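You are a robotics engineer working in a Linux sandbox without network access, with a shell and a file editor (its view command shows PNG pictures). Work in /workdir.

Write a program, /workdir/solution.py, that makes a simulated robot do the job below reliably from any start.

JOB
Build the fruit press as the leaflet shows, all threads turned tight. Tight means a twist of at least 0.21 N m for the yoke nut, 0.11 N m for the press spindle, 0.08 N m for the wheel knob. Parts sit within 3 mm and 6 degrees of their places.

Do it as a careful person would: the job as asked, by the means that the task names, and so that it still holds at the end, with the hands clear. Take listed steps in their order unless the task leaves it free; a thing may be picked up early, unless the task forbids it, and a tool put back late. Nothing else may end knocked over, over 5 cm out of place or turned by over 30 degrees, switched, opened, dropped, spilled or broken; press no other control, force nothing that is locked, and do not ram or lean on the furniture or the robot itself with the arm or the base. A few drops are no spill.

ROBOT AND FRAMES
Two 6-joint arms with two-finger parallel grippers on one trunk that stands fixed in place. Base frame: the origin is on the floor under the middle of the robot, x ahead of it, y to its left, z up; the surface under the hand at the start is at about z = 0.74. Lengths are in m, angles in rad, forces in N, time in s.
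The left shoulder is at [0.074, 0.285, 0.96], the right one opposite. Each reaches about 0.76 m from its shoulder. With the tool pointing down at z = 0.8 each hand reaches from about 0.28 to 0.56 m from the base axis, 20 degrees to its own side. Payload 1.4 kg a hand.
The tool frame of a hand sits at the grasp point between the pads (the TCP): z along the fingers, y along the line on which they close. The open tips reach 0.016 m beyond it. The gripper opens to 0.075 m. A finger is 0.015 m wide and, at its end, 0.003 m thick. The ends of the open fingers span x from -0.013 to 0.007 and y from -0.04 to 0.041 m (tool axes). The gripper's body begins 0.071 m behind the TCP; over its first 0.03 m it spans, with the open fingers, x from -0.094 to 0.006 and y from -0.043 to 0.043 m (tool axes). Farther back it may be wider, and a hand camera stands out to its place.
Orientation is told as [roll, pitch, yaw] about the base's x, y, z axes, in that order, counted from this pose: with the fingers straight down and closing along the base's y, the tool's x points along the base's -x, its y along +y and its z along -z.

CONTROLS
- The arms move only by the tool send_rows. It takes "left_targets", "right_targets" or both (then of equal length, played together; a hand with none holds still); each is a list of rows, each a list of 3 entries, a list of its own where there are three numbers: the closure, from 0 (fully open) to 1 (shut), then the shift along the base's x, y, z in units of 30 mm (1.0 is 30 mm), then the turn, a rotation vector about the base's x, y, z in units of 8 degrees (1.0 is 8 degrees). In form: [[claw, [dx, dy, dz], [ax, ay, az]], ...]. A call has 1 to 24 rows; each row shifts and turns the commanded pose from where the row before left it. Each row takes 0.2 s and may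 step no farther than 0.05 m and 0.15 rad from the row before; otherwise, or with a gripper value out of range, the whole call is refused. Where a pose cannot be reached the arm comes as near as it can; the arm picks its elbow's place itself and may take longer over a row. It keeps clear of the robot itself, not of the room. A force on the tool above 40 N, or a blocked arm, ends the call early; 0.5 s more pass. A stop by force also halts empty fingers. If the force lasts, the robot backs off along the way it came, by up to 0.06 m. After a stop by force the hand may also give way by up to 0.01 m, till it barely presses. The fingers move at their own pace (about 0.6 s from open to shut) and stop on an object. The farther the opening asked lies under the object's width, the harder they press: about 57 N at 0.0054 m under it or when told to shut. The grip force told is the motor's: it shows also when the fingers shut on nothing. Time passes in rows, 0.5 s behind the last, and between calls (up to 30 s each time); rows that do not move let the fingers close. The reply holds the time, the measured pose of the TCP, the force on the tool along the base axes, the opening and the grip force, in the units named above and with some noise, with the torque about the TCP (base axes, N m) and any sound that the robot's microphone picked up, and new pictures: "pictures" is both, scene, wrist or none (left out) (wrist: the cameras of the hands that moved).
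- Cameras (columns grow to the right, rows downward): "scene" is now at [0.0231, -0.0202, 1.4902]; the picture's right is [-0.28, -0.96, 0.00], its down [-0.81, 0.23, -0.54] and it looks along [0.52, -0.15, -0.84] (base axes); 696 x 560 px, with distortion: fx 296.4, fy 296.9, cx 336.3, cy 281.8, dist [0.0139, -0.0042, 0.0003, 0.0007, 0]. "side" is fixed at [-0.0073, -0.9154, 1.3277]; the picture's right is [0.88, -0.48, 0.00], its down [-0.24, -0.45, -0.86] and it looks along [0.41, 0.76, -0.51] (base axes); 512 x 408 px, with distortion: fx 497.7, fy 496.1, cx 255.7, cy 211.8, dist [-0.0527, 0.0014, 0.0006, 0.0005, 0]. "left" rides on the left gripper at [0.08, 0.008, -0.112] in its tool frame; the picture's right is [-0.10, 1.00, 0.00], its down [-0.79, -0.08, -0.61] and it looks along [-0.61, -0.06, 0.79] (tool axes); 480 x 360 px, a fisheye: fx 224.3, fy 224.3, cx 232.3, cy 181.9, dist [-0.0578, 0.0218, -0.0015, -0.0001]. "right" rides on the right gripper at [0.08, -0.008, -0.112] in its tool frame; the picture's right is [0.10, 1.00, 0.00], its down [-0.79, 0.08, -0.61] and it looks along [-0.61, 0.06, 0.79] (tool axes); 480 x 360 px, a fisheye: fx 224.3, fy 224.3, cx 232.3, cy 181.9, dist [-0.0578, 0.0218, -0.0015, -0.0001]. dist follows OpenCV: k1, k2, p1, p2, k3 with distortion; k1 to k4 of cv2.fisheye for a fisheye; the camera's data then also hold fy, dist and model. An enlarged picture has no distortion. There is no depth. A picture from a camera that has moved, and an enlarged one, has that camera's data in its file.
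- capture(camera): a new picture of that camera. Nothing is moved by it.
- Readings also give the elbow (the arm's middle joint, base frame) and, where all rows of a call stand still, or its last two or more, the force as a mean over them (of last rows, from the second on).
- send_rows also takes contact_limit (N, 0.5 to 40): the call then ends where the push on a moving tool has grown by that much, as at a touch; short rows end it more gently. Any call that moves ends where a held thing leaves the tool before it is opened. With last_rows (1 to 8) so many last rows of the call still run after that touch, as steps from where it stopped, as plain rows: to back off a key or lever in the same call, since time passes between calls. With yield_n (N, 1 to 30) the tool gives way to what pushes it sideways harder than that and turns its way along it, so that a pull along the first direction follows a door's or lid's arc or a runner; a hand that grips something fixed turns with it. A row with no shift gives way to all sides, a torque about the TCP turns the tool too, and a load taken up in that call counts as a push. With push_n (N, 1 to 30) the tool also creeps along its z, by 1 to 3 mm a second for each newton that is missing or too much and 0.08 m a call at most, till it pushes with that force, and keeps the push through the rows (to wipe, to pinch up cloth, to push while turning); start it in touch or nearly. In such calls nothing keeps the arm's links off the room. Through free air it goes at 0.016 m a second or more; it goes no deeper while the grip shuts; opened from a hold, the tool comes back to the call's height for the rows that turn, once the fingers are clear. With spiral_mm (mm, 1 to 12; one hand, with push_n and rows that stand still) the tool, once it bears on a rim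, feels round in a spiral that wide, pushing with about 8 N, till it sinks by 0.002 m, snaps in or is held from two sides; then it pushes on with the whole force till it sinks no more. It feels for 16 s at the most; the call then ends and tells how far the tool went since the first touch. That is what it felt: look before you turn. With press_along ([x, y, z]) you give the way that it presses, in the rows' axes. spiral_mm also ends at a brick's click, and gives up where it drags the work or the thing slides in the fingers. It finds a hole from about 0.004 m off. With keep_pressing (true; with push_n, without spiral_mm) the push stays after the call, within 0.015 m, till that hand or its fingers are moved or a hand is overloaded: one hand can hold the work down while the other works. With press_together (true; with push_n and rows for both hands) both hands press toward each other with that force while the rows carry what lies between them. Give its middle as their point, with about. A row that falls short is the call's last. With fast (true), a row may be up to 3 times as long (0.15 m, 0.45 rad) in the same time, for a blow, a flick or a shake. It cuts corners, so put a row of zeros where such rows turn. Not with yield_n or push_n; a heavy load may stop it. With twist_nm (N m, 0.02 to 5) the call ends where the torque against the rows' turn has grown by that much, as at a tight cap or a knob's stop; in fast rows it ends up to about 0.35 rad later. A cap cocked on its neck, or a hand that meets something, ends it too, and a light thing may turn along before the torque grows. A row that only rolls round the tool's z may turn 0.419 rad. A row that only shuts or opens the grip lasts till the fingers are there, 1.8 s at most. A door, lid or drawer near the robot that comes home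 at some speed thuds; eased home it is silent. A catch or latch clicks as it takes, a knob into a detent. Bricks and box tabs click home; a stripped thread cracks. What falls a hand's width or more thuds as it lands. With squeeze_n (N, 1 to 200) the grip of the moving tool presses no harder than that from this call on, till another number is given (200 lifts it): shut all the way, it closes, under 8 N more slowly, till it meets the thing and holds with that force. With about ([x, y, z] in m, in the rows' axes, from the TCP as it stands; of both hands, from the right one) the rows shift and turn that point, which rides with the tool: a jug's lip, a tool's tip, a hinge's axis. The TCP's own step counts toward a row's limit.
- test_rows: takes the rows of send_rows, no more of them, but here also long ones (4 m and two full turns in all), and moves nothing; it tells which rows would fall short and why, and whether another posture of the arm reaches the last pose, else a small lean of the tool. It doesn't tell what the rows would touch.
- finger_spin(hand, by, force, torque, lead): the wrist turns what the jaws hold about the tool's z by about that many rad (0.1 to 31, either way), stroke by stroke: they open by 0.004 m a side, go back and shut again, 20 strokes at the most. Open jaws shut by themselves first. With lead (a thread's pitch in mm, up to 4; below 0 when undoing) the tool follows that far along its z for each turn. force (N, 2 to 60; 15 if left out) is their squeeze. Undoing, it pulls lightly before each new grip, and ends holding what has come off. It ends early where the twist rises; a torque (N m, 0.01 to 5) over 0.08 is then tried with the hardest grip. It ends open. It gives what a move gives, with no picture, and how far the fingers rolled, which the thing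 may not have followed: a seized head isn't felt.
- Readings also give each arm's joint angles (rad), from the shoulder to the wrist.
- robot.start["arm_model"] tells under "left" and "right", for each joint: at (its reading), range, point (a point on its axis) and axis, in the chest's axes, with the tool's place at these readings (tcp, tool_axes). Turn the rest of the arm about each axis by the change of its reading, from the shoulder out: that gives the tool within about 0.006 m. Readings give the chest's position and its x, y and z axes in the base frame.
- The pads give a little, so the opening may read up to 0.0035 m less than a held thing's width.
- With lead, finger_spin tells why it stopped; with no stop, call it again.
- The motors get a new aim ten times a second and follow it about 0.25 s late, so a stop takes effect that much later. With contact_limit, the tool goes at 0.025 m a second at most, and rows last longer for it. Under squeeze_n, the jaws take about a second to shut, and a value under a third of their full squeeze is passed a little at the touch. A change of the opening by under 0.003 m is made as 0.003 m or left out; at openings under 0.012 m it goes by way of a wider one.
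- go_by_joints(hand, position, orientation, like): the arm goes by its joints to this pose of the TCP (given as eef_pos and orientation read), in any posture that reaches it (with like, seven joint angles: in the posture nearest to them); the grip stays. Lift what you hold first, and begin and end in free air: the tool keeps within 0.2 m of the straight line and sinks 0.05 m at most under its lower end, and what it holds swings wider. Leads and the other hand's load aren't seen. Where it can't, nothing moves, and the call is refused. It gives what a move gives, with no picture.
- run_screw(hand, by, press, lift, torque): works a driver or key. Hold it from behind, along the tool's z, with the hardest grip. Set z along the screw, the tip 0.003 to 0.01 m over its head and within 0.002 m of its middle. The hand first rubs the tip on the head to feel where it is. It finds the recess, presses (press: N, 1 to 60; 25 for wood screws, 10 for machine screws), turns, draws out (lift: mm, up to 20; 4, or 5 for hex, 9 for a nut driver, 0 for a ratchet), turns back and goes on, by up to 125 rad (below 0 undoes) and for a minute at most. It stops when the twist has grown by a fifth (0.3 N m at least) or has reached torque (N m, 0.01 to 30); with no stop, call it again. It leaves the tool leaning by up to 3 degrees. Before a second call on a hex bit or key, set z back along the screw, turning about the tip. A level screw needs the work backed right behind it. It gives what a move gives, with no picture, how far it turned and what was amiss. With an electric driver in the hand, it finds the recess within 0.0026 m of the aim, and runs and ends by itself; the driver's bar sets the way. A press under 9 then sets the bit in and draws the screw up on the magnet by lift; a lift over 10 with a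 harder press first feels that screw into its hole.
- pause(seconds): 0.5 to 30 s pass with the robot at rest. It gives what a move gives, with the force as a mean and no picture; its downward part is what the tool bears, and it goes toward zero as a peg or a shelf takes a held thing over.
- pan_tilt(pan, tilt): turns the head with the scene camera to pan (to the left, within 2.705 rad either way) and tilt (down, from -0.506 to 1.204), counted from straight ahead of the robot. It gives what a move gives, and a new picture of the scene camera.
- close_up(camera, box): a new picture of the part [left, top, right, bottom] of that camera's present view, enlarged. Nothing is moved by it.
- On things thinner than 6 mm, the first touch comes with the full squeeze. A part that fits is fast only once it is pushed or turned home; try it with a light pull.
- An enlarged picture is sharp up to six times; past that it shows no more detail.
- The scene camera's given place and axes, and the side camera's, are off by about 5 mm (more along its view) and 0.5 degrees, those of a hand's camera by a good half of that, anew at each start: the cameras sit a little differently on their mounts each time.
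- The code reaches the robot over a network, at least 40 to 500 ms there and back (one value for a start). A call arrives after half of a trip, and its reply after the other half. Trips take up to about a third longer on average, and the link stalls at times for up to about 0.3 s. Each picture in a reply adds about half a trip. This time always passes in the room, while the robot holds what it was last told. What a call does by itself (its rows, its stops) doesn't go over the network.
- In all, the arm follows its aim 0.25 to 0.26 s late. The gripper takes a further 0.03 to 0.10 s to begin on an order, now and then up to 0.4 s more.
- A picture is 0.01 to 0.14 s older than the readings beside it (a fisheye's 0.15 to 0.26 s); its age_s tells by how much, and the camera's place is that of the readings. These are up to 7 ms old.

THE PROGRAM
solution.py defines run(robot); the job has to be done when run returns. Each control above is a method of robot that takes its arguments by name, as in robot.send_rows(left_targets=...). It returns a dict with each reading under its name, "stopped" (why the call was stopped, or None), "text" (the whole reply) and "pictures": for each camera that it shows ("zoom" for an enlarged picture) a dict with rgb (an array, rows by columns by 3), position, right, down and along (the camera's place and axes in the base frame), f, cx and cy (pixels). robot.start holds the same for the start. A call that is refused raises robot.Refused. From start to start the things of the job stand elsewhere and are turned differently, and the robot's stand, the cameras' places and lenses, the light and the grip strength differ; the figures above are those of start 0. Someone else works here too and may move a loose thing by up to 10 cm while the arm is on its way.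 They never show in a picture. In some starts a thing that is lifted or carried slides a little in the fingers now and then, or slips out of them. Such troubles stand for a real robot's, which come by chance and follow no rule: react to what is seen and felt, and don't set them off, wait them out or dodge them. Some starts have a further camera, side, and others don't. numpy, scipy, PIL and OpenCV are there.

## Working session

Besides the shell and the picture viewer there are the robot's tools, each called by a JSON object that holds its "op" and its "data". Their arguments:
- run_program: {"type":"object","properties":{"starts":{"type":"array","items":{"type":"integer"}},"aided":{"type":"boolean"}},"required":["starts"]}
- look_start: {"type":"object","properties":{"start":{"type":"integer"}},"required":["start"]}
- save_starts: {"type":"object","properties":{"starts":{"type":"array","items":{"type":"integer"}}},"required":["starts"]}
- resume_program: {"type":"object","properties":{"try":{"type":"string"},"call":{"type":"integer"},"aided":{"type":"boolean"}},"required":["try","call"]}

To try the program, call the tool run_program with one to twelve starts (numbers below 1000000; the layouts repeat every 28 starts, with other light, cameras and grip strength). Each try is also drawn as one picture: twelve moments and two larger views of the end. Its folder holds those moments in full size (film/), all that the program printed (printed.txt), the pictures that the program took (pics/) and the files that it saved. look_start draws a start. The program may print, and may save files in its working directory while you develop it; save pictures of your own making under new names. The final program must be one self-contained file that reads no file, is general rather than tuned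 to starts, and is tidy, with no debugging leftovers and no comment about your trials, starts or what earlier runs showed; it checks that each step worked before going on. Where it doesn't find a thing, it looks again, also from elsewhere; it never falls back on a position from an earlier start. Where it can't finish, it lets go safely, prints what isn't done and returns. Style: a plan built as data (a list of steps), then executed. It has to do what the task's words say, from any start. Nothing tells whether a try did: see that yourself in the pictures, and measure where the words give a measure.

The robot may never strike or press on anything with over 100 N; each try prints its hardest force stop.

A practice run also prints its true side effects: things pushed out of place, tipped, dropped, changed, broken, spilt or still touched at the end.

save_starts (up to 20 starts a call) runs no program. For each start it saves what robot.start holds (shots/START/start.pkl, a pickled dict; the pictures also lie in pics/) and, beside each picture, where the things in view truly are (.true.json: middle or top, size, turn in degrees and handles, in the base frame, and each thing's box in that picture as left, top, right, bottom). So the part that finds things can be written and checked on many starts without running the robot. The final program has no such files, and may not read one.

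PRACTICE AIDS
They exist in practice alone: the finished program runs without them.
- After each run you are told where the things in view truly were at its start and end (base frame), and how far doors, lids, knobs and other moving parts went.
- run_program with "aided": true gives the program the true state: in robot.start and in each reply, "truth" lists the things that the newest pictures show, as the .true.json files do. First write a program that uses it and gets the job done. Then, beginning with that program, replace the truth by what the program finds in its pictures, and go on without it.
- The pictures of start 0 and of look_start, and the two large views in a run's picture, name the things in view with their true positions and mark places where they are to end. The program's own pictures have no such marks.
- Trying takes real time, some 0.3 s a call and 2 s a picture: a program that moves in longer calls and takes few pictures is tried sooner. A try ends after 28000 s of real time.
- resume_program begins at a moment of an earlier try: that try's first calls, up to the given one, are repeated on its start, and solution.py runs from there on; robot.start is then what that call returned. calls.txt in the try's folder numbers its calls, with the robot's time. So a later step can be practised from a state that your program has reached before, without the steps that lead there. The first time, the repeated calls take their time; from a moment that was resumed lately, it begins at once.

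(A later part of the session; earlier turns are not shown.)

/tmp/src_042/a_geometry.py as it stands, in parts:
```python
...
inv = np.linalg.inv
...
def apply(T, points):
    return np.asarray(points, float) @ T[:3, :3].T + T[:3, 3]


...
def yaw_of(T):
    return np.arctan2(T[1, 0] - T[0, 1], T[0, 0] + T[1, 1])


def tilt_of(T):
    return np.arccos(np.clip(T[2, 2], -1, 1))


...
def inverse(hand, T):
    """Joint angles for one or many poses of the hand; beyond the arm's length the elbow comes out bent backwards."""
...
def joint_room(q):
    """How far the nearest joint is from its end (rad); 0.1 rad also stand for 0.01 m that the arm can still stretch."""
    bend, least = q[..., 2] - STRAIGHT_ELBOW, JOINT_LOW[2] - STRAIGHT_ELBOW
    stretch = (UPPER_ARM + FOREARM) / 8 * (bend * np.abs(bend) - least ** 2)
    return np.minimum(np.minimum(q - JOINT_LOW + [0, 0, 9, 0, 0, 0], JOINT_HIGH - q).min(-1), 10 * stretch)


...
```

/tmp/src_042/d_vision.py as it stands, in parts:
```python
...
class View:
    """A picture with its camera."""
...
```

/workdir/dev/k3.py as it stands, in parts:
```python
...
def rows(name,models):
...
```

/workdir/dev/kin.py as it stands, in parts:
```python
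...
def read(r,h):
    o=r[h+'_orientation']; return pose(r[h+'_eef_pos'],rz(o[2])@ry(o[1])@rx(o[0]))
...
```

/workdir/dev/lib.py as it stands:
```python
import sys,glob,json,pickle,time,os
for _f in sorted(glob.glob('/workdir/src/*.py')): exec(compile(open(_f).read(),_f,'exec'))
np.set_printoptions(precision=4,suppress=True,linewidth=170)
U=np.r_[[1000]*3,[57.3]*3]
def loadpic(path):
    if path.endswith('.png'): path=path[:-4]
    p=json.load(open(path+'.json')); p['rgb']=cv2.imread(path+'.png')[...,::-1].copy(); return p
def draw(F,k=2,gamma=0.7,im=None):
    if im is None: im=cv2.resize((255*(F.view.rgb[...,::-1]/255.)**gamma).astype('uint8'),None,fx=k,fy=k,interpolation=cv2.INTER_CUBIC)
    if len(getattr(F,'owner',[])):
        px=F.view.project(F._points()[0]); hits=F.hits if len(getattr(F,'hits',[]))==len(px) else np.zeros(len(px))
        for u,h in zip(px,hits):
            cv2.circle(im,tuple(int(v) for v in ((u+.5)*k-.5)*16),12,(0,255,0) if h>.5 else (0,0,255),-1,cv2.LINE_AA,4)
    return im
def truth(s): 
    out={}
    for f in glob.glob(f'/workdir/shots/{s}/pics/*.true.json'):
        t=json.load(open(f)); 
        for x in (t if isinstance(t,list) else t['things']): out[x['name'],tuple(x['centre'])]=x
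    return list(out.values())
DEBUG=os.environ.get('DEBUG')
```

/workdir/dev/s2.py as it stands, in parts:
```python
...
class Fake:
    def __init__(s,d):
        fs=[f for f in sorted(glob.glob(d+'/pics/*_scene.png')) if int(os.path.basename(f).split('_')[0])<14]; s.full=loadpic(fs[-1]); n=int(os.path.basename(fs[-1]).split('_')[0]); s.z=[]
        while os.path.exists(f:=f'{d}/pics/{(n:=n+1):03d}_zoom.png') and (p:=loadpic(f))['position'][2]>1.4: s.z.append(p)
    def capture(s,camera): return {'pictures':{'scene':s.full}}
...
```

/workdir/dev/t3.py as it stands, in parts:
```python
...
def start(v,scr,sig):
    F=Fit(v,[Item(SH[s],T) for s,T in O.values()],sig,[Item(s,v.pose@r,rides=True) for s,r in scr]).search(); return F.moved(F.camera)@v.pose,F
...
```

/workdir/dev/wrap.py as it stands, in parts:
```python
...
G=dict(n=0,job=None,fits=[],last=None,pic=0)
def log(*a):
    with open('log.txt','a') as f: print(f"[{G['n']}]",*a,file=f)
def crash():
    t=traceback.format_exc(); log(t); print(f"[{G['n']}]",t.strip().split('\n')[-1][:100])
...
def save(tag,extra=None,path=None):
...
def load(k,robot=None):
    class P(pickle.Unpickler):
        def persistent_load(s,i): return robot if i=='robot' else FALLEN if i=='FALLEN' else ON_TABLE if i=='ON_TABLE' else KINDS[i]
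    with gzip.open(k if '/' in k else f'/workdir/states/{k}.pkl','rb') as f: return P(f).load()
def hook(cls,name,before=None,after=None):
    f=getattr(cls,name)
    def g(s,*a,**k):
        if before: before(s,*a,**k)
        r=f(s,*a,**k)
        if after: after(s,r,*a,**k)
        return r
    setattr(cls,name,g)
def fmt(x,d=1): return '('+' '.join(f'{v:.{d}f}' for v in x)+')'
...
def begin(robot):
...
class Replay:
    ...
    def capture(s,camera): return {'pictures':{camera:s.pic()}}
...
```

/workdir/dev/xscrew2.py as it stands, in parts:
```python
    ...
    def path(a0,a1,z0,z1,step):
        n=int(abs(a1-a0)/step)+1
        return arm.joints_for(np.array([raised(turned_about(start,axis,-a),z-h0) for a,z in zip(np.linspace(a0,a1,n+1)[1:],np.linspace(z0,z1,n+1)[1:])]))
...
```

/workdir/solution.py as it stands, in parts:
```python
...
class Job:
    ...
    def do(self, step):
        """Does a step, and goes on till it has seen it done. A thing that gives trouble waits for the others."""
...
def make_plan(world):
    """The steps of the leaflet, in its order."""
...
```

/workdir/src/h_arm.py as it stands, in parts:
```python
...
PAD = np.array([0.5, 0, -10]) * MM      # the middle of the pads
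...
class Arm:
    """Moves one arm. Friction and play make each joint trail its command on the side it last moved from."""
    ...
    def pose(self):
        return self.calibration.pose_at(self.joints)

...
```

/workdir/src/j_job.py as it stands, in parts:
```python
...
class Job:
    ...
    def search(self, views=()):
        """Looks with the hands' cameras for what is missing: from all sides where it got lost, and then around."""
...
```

View /workdir/runs/044_start128/film.png

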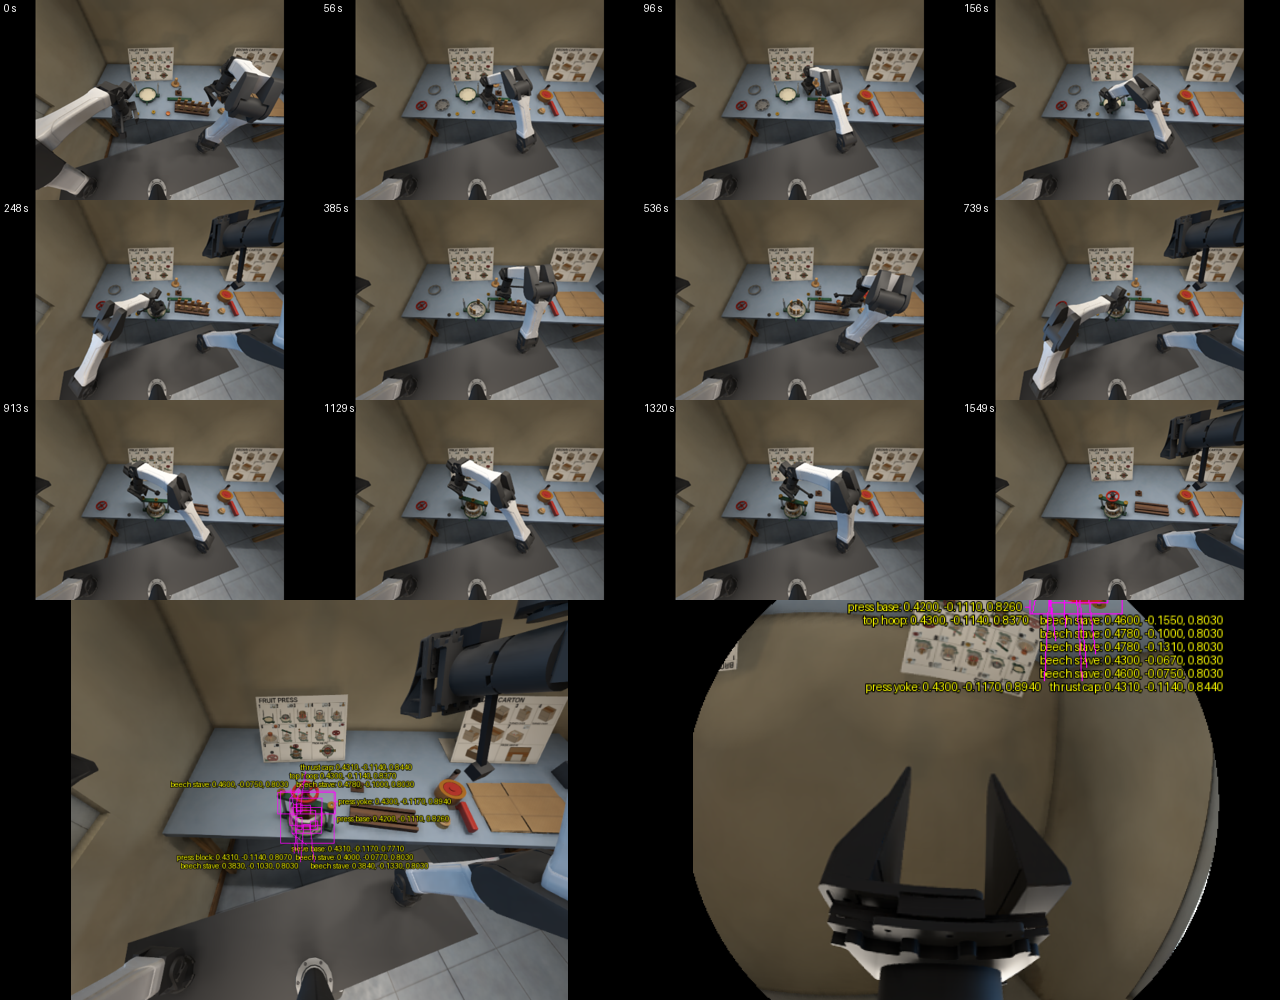

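```bash
cd /workdir; cp solution.py /tmp/final_v2.py; ls runs/044_start128; head -c 600 runs/044_start128/calls.txt; cat dev/pp.py; grep -n "" runs/044_start128/calls.txt | sed -n '520,524p' | cut -c1-200
```

```text
calls.txt
film
film.png
pics
printed.txt
solution.py
1 0.8 s send_rows
2 0.9 s close_up
3 4.2 s send_rows
4 5.1 s send_rows
5 5.2 s close_up
6 8.5 s send_rows
7 8.6 s capture
8 8.9 s close_up
9 9.0 s close_up
10 28.5 s send_rows
11 28.6 s capture
12 31.9 s send_rows
13 32.0 s capture
14 37.1 s send_rows
15 37.1 s capture
16 42.1 s send_rows
17 42.2 s capture
18 42.6 s close_up
19 42.8 s close_up
20 43.0 s capture
21 45.0 s send_rows
22 48.2 s send_rows
23 48.3 s capture
24 48.4 s close_up
25 48.5 s close_up
26 55.9 s send_rows
27 55.9 s capture
28 56.4 s close_up
29 59.5 s send_rows
30 61.1 s send_rows
31 62.1 s send_rows
32 63.9 s send_rows
33 import cv2,numpy as np,sys,glob
d=sys.argv[1]; ns=list(map(int,sys.argv[2:])); c=2 if len(ns)<=4 else 3 if len(ns)<=9 else 4; w=1280//c
ims=[]
for n in ns:
    im=cv2.imread(glob.glob(f'/workdir/runs/{d}/pics/{n:03d}_*.png')[0]); im=(255*(im/255.)**.7).astype('uint8')
    k=w/max(im.shape[:2]); im=cv2.resize(im,None,fx=k,fy=k,interpolation=cv2.INTER_AREA); o=np.zeros((w,w,3),'uint8'); o[:im.shape[0],:im.shape[1]]=im[:w,:w]
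    ims.append(cv2.putText(o,str(n),(5,20),0,.7,(0,255,255),2))
ims+=[ims[0]*0]*(-len(ims)%c)
cv2.imwrite('/workdir/v/a.png',np.vstack([np.hstack(ims[k:k+c]) for k in range(0,len(ims),c)]))
520:520 945.2 s close_up
521:521 948.3 s send_rows
522:522 949.7 s send_rows
523:523 950.7 s send_rows
524:524 952.4 s send_rows
```

```bash
cd /workdir; awk '$1>=470 && $1<=720 && ($4!="send_rows"){printf "%s:%s:%s ", $1, int($2), substr($4,1,3)}' runs/044_start128/calls.txt; echo; ls runs/044_start128/pics | grep -v json | awk -F_ '$1>=470 && $1<=720' | tr '\n' ' ' | sed 's/_zoom.png//g'
```

```text
470:842:clo 473:849:clo 479:859:clo 481:863:cap 482:863:clo 484:867:clo 489:875:clo 491:879:clo 515:934:clo 516:935:clo 519:944:cap 520:945:clo 526:955:clo 529:962:clo 561:1064:pau 563:1067:pau 567:1071:clo 569:1074:cap 570:1075:clo 589:1122:clo 590:1122:clo 592:1128:cap 593:1129:clo 594:1129:clo 595:1129:cap 596:1130:clo 603:1144:pau 606:1152:pau 610:1156:clo 612:1161:cap 613:1161:clo 626:1200:pau 628:1203:pau 632:1206:clo 634:1211:cap 635:1212:clo 636:1212:clo 638:1214:cap 639:1214:clo 645:1228:clo 648:1234:clo 679:1325:pau 681:1328:pau 685:1331:clo 688:1341:cap 689:1341:clo 695:1353:clo 698:1359:clo 700:1363:clo 708:1381:clo 711:1391:cap 712:1391:clo 718:1402:clo 720:1405:clo 
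471_right.png 472 480 485 488 492 495_right.png 496 502 504 511 513_right.png 514 520 523 529 531_right.png 532 535 540 542 567 568 571_right.png 572 578 582 622 624_right.png 625 644 645 648_right.png 649 650 651_right.png 652 666 668_right.png 669 689 691_right.png 692 693 695_right.png 696 702 705 
```

```bash
cd /workdir; python3 dev/pp.py 044_start128 540 542 567 568 572 578 582 622 625 644 645 649 652 666 669 689; awk '$1>=489 && $1<=516{printf "%s:%s ", $1, $2}' runs/044_start128/calls.txt; echo;  awk '$1>=569 && $1<=632{printf "%s:%s ", $1, $2}' runs/044_start128/calls.txt
```

```text
489:875.9 490:879.1 491:879.1 492:882.1 493:883.1 494:884.9 495:887.5 496:889.4 497:894.6 498:897.6 499:899.8 500:902.9 501:905.1 502:908.1 503:910.3 504:913.3 505:915.4 506:918.4 507:920.6 508:923.6 509:925.8 510:928.7 511:931.1 512:932.0 513:933.2 514:934.6 515:934.7 516:935.3 
569:1074.9 570:1075.2 571:1078.3 572:1081.5 573:1083.1 574:1084.5 575:1089.5 576:1092.7 577:1095.0 578:1098.0 579:1100.2 580:1103.2 581:1105.4 582:1108.4 583:1110.7 584:1113.7 585:1118.1 586:1119.0 587:1120.4 588:1122.1 589:1122.1 590:1122.7 591:1128.8 592:1128.9 593:1129.2 594:1129.5 595:1129.8 596:1130.1 597:1133.5 598:1135.1 599:1136.5 600:1139.9 601:1142.3 602:1143.2 603:1144.8 604:1148.1 605:1150.6 606:1152.2 607:1153.0 608:1154.2 609:1156.0 610:1156.1 611:1161.4 612:1161.5 613:1161.9 614:1165.1 615:1166.7 616:1167.7 617:1172.1 618:1175.1 619:1178.0 620:1182.2 621:1185.2 622:1189.9 623:1192.9 624:1195.9 625:1198.7 626:1200.3 627:1201.7 628:1203.2 629:1204.0 630:1205.0 631:1206.7 632:1206.8 
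```

View /workdir/v/a.png

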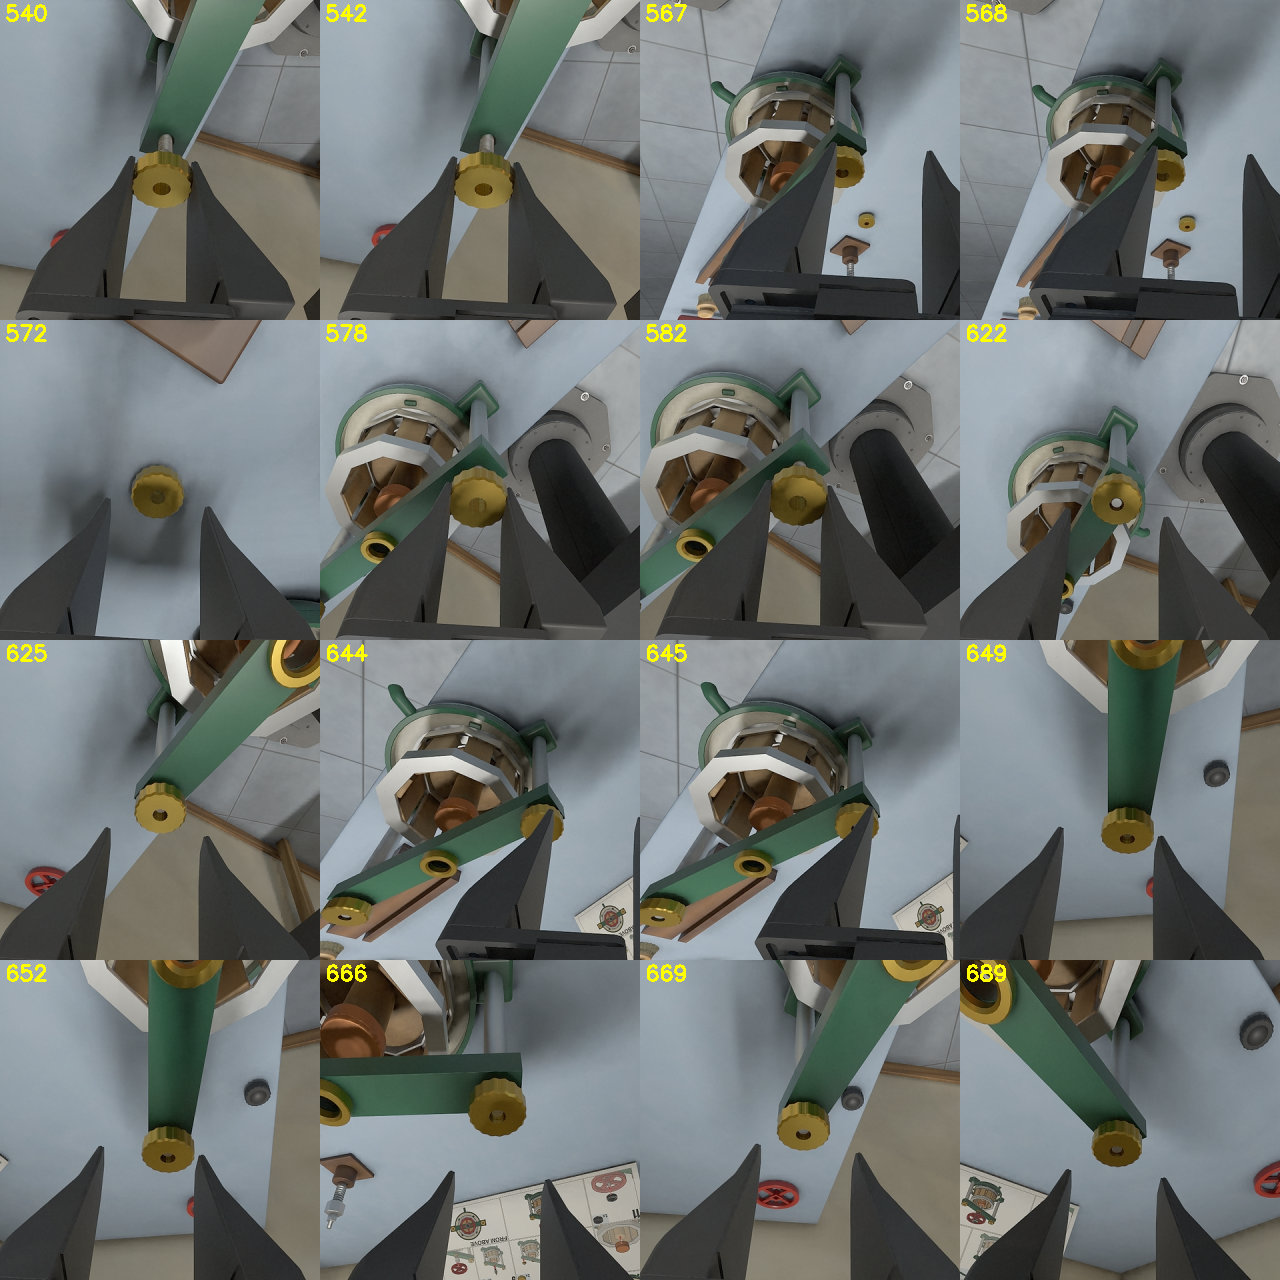

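```bash
cd /workdir; ls runs/044_start128/film; python3 - <<'E'
import cv2,glob,numpy as np
fs=sorted(glob.glob('runs/044_start128/film/*')); ims=[]
for f in fs:
    im=cv2.imread(f)
    if im is None or im.shape[1]<600: continue
    ims.append((f,im))
sel=ims[6:12]
out=[cv2.putText(cv2.resize(im[220:380,250:410],None,fx=2.6,fy=2.6,interpolation=cv2.INTER_CUBIC),f.split('/')[-1],(5,20),0,.6,(0,255,255),2) for f,im in sel]
cv2.imwrite('v/a.png',np.vstack([np.hstack(out[:3]),np.hstack(out[3:6])]))
E
cd dev; cat > y6.py <<'E'
from lib import *
import json
for n in (523,529,540,542,567,568,578,582,622,625,644,645,649,652,666,669,689):
    f=glob.glob(f'../runs/044_start128/pics/{n:03d}_*.png')[0]; p=loadpic(f); v=View(p)
    R0=pickle.load(open('/workdir/shots/16/start.pkl','rb'))
    class R: start=R0
    a=Arm(R,'right'); T=v.pose@inv(a.told_mount); j=inverse('right',T)
    print(n,'pad',np.round(apply(T,PAD)*1e3),'tilt',round(np.degrees(tilt_of(T))),'yaw',round(np.degrees(yaw_of(T))),'j',np.round(j,2),'room',round(float(joint_room(j)),2))
E
python3 y6.py
```

```text
00_0s.png
01_56s.png
02_96s.png
03_156s.png
04_248s.png
05_385s.png
06_536s.png
07_739s.png
08_913s.png
09_1129s.png
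10_1320s.png
11_1549s.png
523 pad [ 421. -137.  930.] tilt 12 yaw 69 j [0.44 0.45 1.41 1.12 0.14 0.76] room 0.41
529 pad [ 423. -137.  937.] tilt 13 yaw 69 j [0.44 0.43 1.41 1.11 0.13 0.76] room 0.42
540 pad [454. -48. 934.] tilt 12 yaw 84 j [0.58 0.8  0.83 1.36 0.15 0.87] room 0.17
542 pad [453. -45. 930.] tilt 14 yaw 84 j [0.59 0.76 0.92 1.28 0.16 0.87] room 0.24
567 pad [482. -10. 949.] tilt 9 yaw -82 j [ 0.56  0.86  0.7   1.47 -0.1  -1.98] room 0.07
568 pad [482. -10. 949.] tilt 9 yaw -82 j [ 0.56  0.86  0.7   1.47 -0.1  -1.98] room 0.07
578 pad [ 385. -217.  937.] tilt 3 yaw 108 j [0.37 0.21 1.73 1.16 0.01 1.5 ] room 0.37
582 pad [ 384. -214.  930.] tilt 3 yaw 108 j [0.37 0.21 1.75 1.14 0.04 1.51] room 0.4
622 pad [ 384. -215.  940.] tilt 3 yaw 88 j [0.37 0.25 1.66 1.18 0.02 1.16] room 0.36
625 pad [464. -40. 948.] tilt 15 yaw 94 j [0.58 0.82 0.74 1.4  0.19 1.05] room 0.1
644 pad [508.   0. 950.] tilt 15 yaw -67 j [ 0.54  0.95  0.52  1.43 -0.1  -1.71] room -0.01
645 pad [508.   0. 950.] tilt 15 yaw -67 j [ 0.54  0.95  0.52  1.43 -0.1  -1.71] room -0.01
649 pad [485. -46. 935.] tilt 22 yaw 48 j [0.53 0.71 1.01 1.05 0.1  0.29] room 0.33
652 pad [485. -46. 935.] tilt 22 yaw 48 j [0.53 0.71 1.01 1.05 0.1  0.29] room 0.33
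666 pad [504. -45. 950.] tilt 24 yaw -44 j [ 0.56  0.86  0.68  1.36 -0.35 -1.29] room 0.07
669 pad [479. -35. 944.] tilt 22 yaw 73 j [0.52 0.81 0.79 1.26 0.27 0.7 ] room 0.14
689 pad [483. -32. 947.] tilt 23 yaw 12 j [ 0.57  0.7   0.98  1.06 -0.08 -0.33] room 0.3
```

View /workdir/v/a.png

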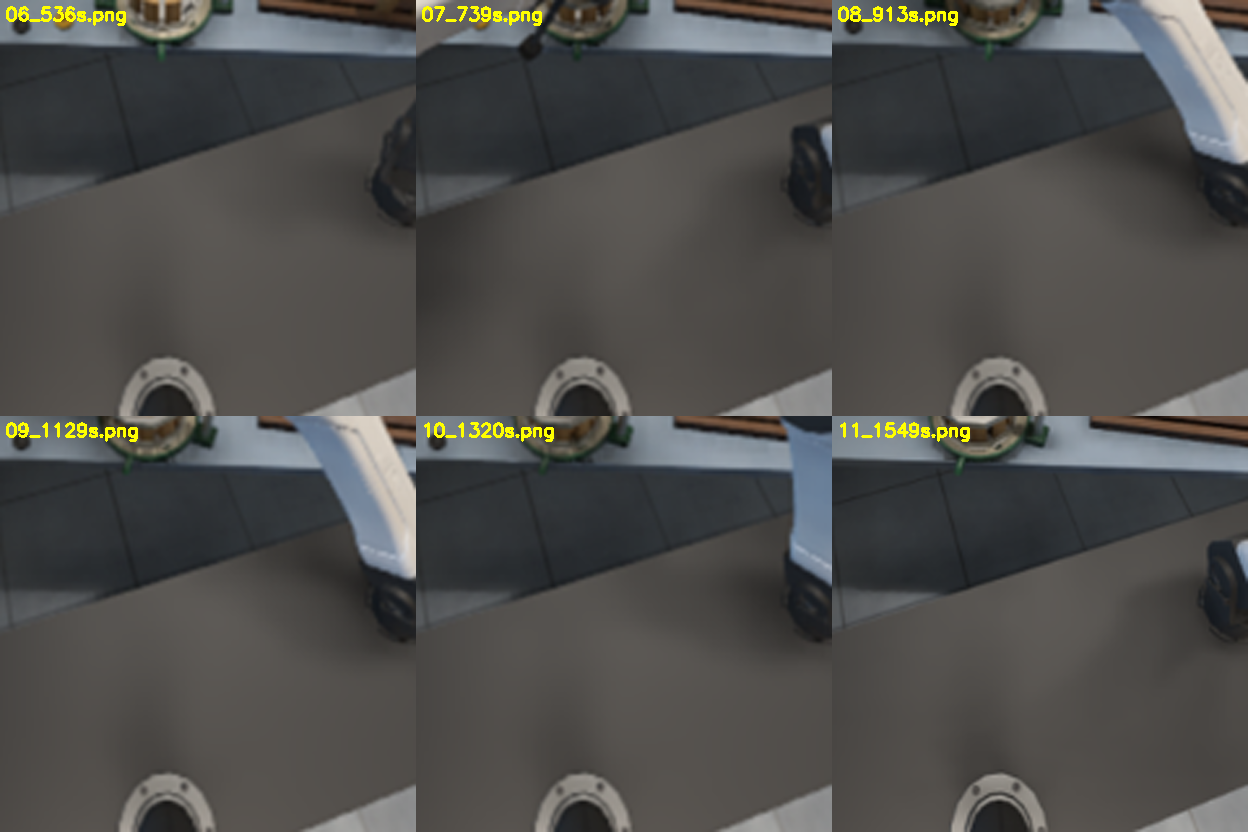

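```bash
cd /workdir; python3 - <<'E'
import re,glob
import numpy as np
for f in sorted(glob.glob('runs/04[012]_*/log.txt'))+sorted(glob.glob('runs/03[5-9]_*/log.txt')):
    L=open(f).read().split('\n'); name=''
    for i,l in enumerate(L):
        if 'CARRY' in l: name=l.split('CARRY ')[1].split(' gaps')[0]
        if 'STATE screw' in l:
            r=[];look='';notes=set()
            for m in L[i+1:]:
                if 'LOOK' in m:
                    g=re.search(r'base:\S+?\(([-\d. ]+)\)',m); look=g[1] if g else '?'; break
                if 'TEXT' in m and 'reach' in m: notes.add('reach')
                g=re.search(r'rows(\d+) z\d+ lag \(([-\d. ]+)\).*F \(([-\d. ]+)\).*w([\d.]+)',m)
                if g: r.append([int(g[1])]+[float(x) for x in g[2].split()]+[float(x) for x in g[3].split()]+[float(g[4])])
            r=np.array(r)
            if len(r)<6 or 'nut' not in name: continue
            sh=r[(r[:,7]<32)&(r[:,0]>6)]; op=r[(r[:,7]>34)&(r[:,0]>6)]
            if not len(sh) or not len(op): continue
            print(f.split('/')[1][1:].replace('_start',':'),name.replace(' nut','').replace(' tilt',''),len(r),'shut lag %.1f F %.0f | open lag %.1f'%(np.hypot(sh[:,1],sh[:,2]).max(),np.hypot(sh[:,4],sh[:,5]).max(),np.hypot(op[:,1],op[:,2]).max()),'base',look,*notes)
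E
grep -l "fingers have lost" runs/*/printed.txt runs/*/log.txt | tr '\n' ' '
```

```text
40:102 first right 0/0 27 shut lag 1.2 F 6 | open lag 2.3 base -0.2 0.1 0.0
40:102 second right 10/10 28 shut lag 1.6 F 8 | open lag 1.8 base 0.8 0.1 0.0
40:39 first right 0/0 30 shut lag 1.7 F 5 | open lag 3.6 base -0.3 -0.1 0.0
40:39 second right 0/0 40 shut lag 1.7 F 6 | open lag 2.6 base -0.1 -0.1 0.0
40:93 second right 0/0 27 shut lag 1.1 F 4 | open lag 2.0 base 0.0 -0.0 0.0
40:93 first right 10/10 86 shut lag 2.2 F 6 | open lag 4.2 base 0.4 -0.4 0.0
40:98 first right 0/0 29 shut lag 1.4 F 6 | open lag 1.3 base 0.1 -1.0 0.0
40:98 second right 10/10 31 shut lag 2.9 F 6 | open lag 2.6 base -0.7 -0.0 0.0
41:20 second right 0/0 32 shut lag 2.1 F 6 | open lag 2.9 base 0.1 0.2 0.0
41:20 first right 0/0 27 shut lag 1.6 F 4 | open lag 1.7 base 0.2 -0.4 0.0
41:21 first right 0/0 28 shut lag 1.7 F 6 | open lag 2.9 base 0.0 -0.0 0.0
41:21 second right 20/20 42 shut lag 3.0 F 9 | open lag 2.5 base -0.3 0.5 0.0
41:22 second right 0/0 29 shut lag 3.1 F 3 | open lag 2.7 base -0.1 -0.2 0.0
41:22 first left 10/10 30 shut lag 5.8 F 19 | open lag 2.8 base 0.2 0.6 0.0
41:23 first right 0/0 28 shut lag 1.3 F 3 | open lag 1.9 base -0.5 -0.1 0.0
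41:23 second right 10/10 39 shut lag 2.0 F 9 | open lag 2.6 base -0.2 0.8 0.0
42:24 second right 0/0 28 shut lag 1.3 F 4 | open lag 2.0 base 0.2 -0.3 0.0
42:24 first right 10/10 29 shut lag 3.1 F 7 | open lag 3.0 base 0.1 -0.5 0.0
42:25 first right 0/0 27 shut lag 1.6 F 4 | open lag 2.2 base -0.2 0.1 0.0
42:25 second right 10/10 29 shut lag 3.7 F 8 | open lag 2.5 base 0.6 -0.6 0.0
42:26 first right 0/0 27 shut lag 1.5 F 5 | open lag 2.6 base 0.2 0.3 0.0
42:26 second right 0/0 35 shut lag 1.8 F 6 | open lag 3.4 base -0.2 0.9 0.0
42:27 second right 0/0 28 shut lag 1.3 F 7 | open lag 1.9 base -0.0 -0.2 0.0
42:27 first right 0/0 33 shut lag 2.3 F 7 | open lag 2.2 base 1.1 0.5 0.0
37:31 first right 20/20 77 shut lag 1.7 F 7 | open lag 2.2 base 0.4 0.1 0.0
37:31 second right 0/0 27 shut lag 2.1 F 5 | open lag 2.3 base 0.3 -0.1 0.0
37:41 first right 20/20 27 shut lag 2.5 F 6 | open lag 2.1 base -0.5 0.6 0.0
37:41 second left 40/40 90 shut lag 0.6 F 8 | open lag 2.0 base 0.0 -1.2 0.0
37:44 first right 10/10 46 shut lag 1.3 F 13 | open lag 4.5 base 0.4 -0.3 0.0
37:44 second right 20/20 27 shut lag 2.8 F 5 | open lag 1.5 base -0.1 -0.3 0.0
runs/027_start3/printed.txt runs/044_start128/printed.txt runs/027_start3/log.txt runs/031_start13/log.txt runs/031_start7/log.txt 
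```

```bash
cd /workdir; cat dev/drop.py | head -30; grep -n "def loosen" -B1 -A10 src/f_world.py; grep -n "    def fit" -A42 src/f_world.py; sed -n 1,60p src/f_world.py | grep -n "ON_TABLE\|FALLEN\|NUDGE" | head -5
```

```text
# dev only: lets a carried thing go after some rows, to practise finding it
from wrap import *
send0=Arm._send
def send(a,rows,**k):
    n=G.get('drop')
    if n is None or not a.held: return send0(a,rows,**k)
    if n>=len(rows): G['drop']=n-len(rows); return send0(a,rows,**k)
    G['drop']=None; c=1-(a.held_width+5*MM)/WIDEST
    try: send0(a,rows[:n]+[[c]+r[1:] for r in rows[n:n+2]]+[[1,[0,0,0],[0,0,0]]]*3,**k)
    except Blocked: pass
    a.resume(1.0); a.unladen_aim=a.aim; a.take(a.robot.pause(seconds=1)); log('NOTE dropped',a.held.name,'from',fmt((apply(a.pose@a.hold,a.held.kind.shape.centre)-UP*TABLE_Z)*1e3,0))
    raise Blocked('dropped')
Arm._send=send
def bfind(w,views):
    if w.spare is None: return
    os.makedirs('finds',exist_ok=True)
    vs=[(dict(rgb=cv2.imencode('.png',view.rgb)[1],f=view.focal[0],fy=view.focal[1],cx=view.centre[0],cy=view.centre[1],model=view.model,dist=view.dist,position=view.pose[:3,3],right=view.pose[:3,0],down=view.pose[:3,1],along=view.pose[:3,2]),[(i.shape is PALM,i.pose) for i in view.screens]) for view in views]
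    save('',vs,f"finds/{G['n']:04d}.pkl")
hook(World,'find_missing',bfind)
def show_truth(robot,p):
    t=robot._r.capture(camera='scene').get('truth') or []; G['n']+=1
    t=sorted([x for x in t if 'centre' in x],key=lambda x:norm(np.array(x['centre'][:2])-p[:2]))[:6]
    for x in t: log('TRUTH',{k:v for k,v in x.items() if k!='box'})
67-
68:    def loosen(self, share):
69-        self.doubt = np.maximum(self.doubt, share * self.slack)
70-
71-    def freedom(self):
72-        doubts = self.doubt.copy()
73-        upright = tilt_of(self.pose) < 20 * DEG
74-        if upright and (not self.kind.looks or doubts[5] > 20 * DEG):
75-            doubts[5] = 0
76-        return Freedom(self.pose if upright else pose(self.middle), np.diag(doubts)[:, doubts > 0])
77-
78-
218:    def fit(self, view, camera, wanted=()):
219-        """Fits the camera and the things in view to a picture, and takes over what fitted well.
220-
221-        The wanted things are searched for one by one if need be. Gives the fit, or None where nothing fitted."""
222-        things, screens = self.in_view(view), [*view.screens, ROBOT]
223-        for thing in self.things:
224-            thing.sighting = None
225-        if not things:
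226-            return None
227-        free = {below: below.freedom() for thing in things for below in thing.stack}
228-        items = {thing: Item(thing.kind.shape, thing.pose, tuple(free[below] for below in thing.stack))
229-                 for thing in things}
230-
231:        def fit_of(some, after=None):
232-            others = [Item(thing.kind.shape, thing.pose) for thing in things if thing not in some]
233-            return Fit(view, [items[thing] for thing in some], camera, screens + others, after)
234-
235:        def fitting():
236-            return [thing for thing in things if items[thing].fits]
237-        rigid = Fit(view, [Item(thing.kind.shape, thing.pose) for thing in things], camera, screens).search()
238-        fit = fit_of(things).start_from(rigid).refine((6, 3.5, 2))
239-        fit = fit_of(fitting()).start_from(fit).refine((3, 2)) if fitting() else None
240-        for thing in wanted:
241-            if thing in things and items[thing].seen >= 12 and thing not in fitting():
242-                alone = fit_of([thing], fit).search()
243-                fit = alone if thing in fitting() else fit
244-        moves = {}
245-        for thing, item in items.items():
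246-            thing.sighting = item
247-        for thing in {below for thing in fitting() for below in thing.stack}:
248-            moves[thing] = inv(thing.pose) @ fit.moved(free[thing]) @ thing.pose
249-        for thing, move in moves.items():
250-            left = np.sqrt(free[thing].spread ** 2 @ np.diag(fit.covariance)[fit.columns[free[thing]]])
251-            thing.local = thing.local @ move
252-            thing.doubt = np.where(left > 0, np.maximum(left, np.minimum(LEAST_DOUBT, thing.doubt)), thing.doubt)
253-        return fit
254-
255-    def group(self, thing):
256-        """The shape and the colours of a thing with all that rests on it."""
257-        def relative(other):
258-            return np.eye(4) if other is thing else relative(other.support) @ other.local
259-        members = [other for other in self.things if thing in other.stack
260-                   and all(link.local is not None for link in other.stack[len(thing.stack):])]
261-        if len(members) == 1:
262-            return thing.kind.shape, thing.kind.colours, thing.kind.looks
263-        return (Shape([solid.moved(relative(other)) for other in members for solid in other.kind.shape.solids]),
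264-                {colour for other in members for colour in other.kind.colours}, 1)
265-
266-    @staticmethod
267-    def best_of(view, shape, poses, screens, doubts):
268-        """Fits a shape at each of the poses; gives the best item, with its fitted pose."""
269-        items = [Item(shape, T, (spread_about(shape, T, doubts),)) for T in poses]
270-        for item in items:
271-            fit = Fit(view, [item], None, screens)
272-            item.pose = (fit.search(2, 2000) if shape.radius > 0.1 else fit.refine((6, 4, 2.5))).pose_of(item)
273-        return max(items, key=lambda item: item.match)
274-
275-    def find_turn(self, thing, view):
276-        """Tries a thing at all its turns in a picture that shows it from near by."""
277-        poses, doubts = [thing.pose @ alias for alias in (at(), *thing.kind.aliases)], np.r_[thing.doubt[:5], 5 * DEG]
11:ON_TABLE, FALLEN = doubt((2.5, 2.5, 0), (0, 0, 2)), doubt(4, 5)
```

```bash
cd /workdir; cat > dev/sol_nut.py <<'E'
import sys
sys.path.insert(0,'/workdir/dev')
from drop import *
send1=Arm._send
def spy(a,rows,**k):
    try: return send1(a,rows,**k)
    finally:
        if G.get('spy'):
            r=a.robot.capture(camera=a.hand); t=[x for x in r.get('truth') or [] if 'press' in x.get('name','')]
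            P=a.pose; log('  SPY pad',fmt(apply(P,PAD)*1e3),f'yaw {np.degrees(yaw_of(P)):.0f} room {joint_room(a.motors):.2f} sides',fmt(a.sides,0),[{k:v for k,v in x.items() if k not in('box','size','name')} for x in t[:1]])
            save('',(a,(),{}),f"looks/{G['n']:04d}.pkl")
Arm._send=spy
hook(Job,'tighten',lambda j,*a:G.update(spy=True),lambda j,r,*a:G.update(spy=False))
hook(Job,'recover',lambda j,*a:G.update(spy=False))
def run(robot):
    try:
        job,extra=begin(robot); plan=make_plan(job.world)
        try:
            for step in (plan[0],plan[6],plan[7]): job.do(step)
        except Exception: crash()
        save("end")
    except Exception: crash()
E
cp dev/sol_nut.py solution.py; head -12 dev/lib.py
```

```text
import sys,glob,json,pickle,time,os
for _f in sorted(glob.glob('/workdir/src/*.py')): exec(compile(open(_f).read(),_f,'exec'))
np.set_printoptions(precision=4,suppress=True,linewidth=170)
U=np.r_[[1000]*3,[57.3]*3]
def loadpic(path):
    if path.endswith('.png'): path=path[:-4]
    p=json.load(open(path+'.json')); p['rgb']=cv2.imread(path+'.png')[...,::-1].copy(); return p
def draw(F,k=2,gamma=0.7,im=None):
    if im is None: im=cv2.resize((255*(F.view.rgb[...,::-1]/255.)**gamma).astype('uint8'),None,fx=k,fy=k,interpolation=cv2.INTER_CUBIC)
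    if len(getattr(F,'owner',[])):
        px=F.view.project(F._points()[0]); hits=F.hits if len(getattr(F,'hits',[]))==len(px) else np.zeros(len(px))
        for u,h in zip(px,hits):
```

{"op": "run_program", "data": {"starts": [128], "aided": true}}

```text
start 128: the program ran to its end; ended at 544 s after 348 calls; force stops 0; side effects: none; picture: runs/045_start128/film.png
truly, at the start (base frame, m): press base middle [0.586, -0.108, 0.826], turned -108.0 degrees; sieve base middle [0.563, 0.124, 0.749], turned -20.0 degrees; beech stave middle [0.376, -0.312, 0.786], turned -25.0 degrees; beech stave middle [0.352, -0.362, 0.786], turned -25.0 degrees; beech stave middle [0.329, -0.412, 0.786], turned -25.0 degrees; beech stave middle [0.306, -0.462, 0.786], turned -25.0 degrees; beech stave middle [0.282, -0.512, 0.786], turned -25.0 degrees; beech stave middle [0.426, -0.336, 0.786], turned -25.0 degrees; beech stave middle [0.403, -0.386, 0.786], turned -25.0 degrees; beech stave middle [0.38, -0.436, 0.786], turned -25.0 degrees; beech stave middle [0.356, -0.485, 0.786], turned -25.0 degrees; beech stave middle [0.333, -0.535, 0.786], turned -25.0 degrees; top hoop middle [0.758, 0.175, 0.747], turned 96.0 degrees; press block middle [0.657, -0.411, 0.782], turned -163.0 degrees; thrust cap middle [0.37, -0.224, 0.748], turned -138.0 degrees; press yoke middle [0.473, -0.372, 0.752], turned -109.0 degrees
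truly, at the end (base frame, m): press base middle [0.418, -0.137, 0.826], turned -111.0 degrees; sieve base middle [0.563, 0.124, 0.749], turned -20.0 degrees; beech stave middle [0.376, -0.312, 0.786], turned -25.0 degrees; beech stave middle [0.352, -0.362, 0.786], turned -25.0 degrees; beech stave middle [0.329, -0.412, 0.786], turned -25.0 degrees; beech stave middle [0.306, -0.462, 0.786], turned -25.0 degrees; beech stave middle [0.282, -0.512, 0.786], turned -25.0 degrees; beech stave middle [0.426, -0.336, 0.786], turned -25.0 degrees; beech stave middle [0.403, -0.386, 0.786], turned -25.0 degrees; beech stave middle [0.38, -0.436, 0.786], turned -25.0 degrees; beech stave middle [0.356, -0.485, 0.786], turned -25.0 degrees; beech stave middle [0.333, -0.535, 0.786], turned -25.0 degrees; top hoop middle [0.758, 0.175, 0.747], turned 96.0 degrees; press block middle [0.657, -0.411, 0.782], turned -163.0 degrees; thrust cap middle [0.402, -0.52, 0.748], turned 176.0 degrees; press yoke middle [0.43, -0.142, 0.894], turned -111.0 degrees
```

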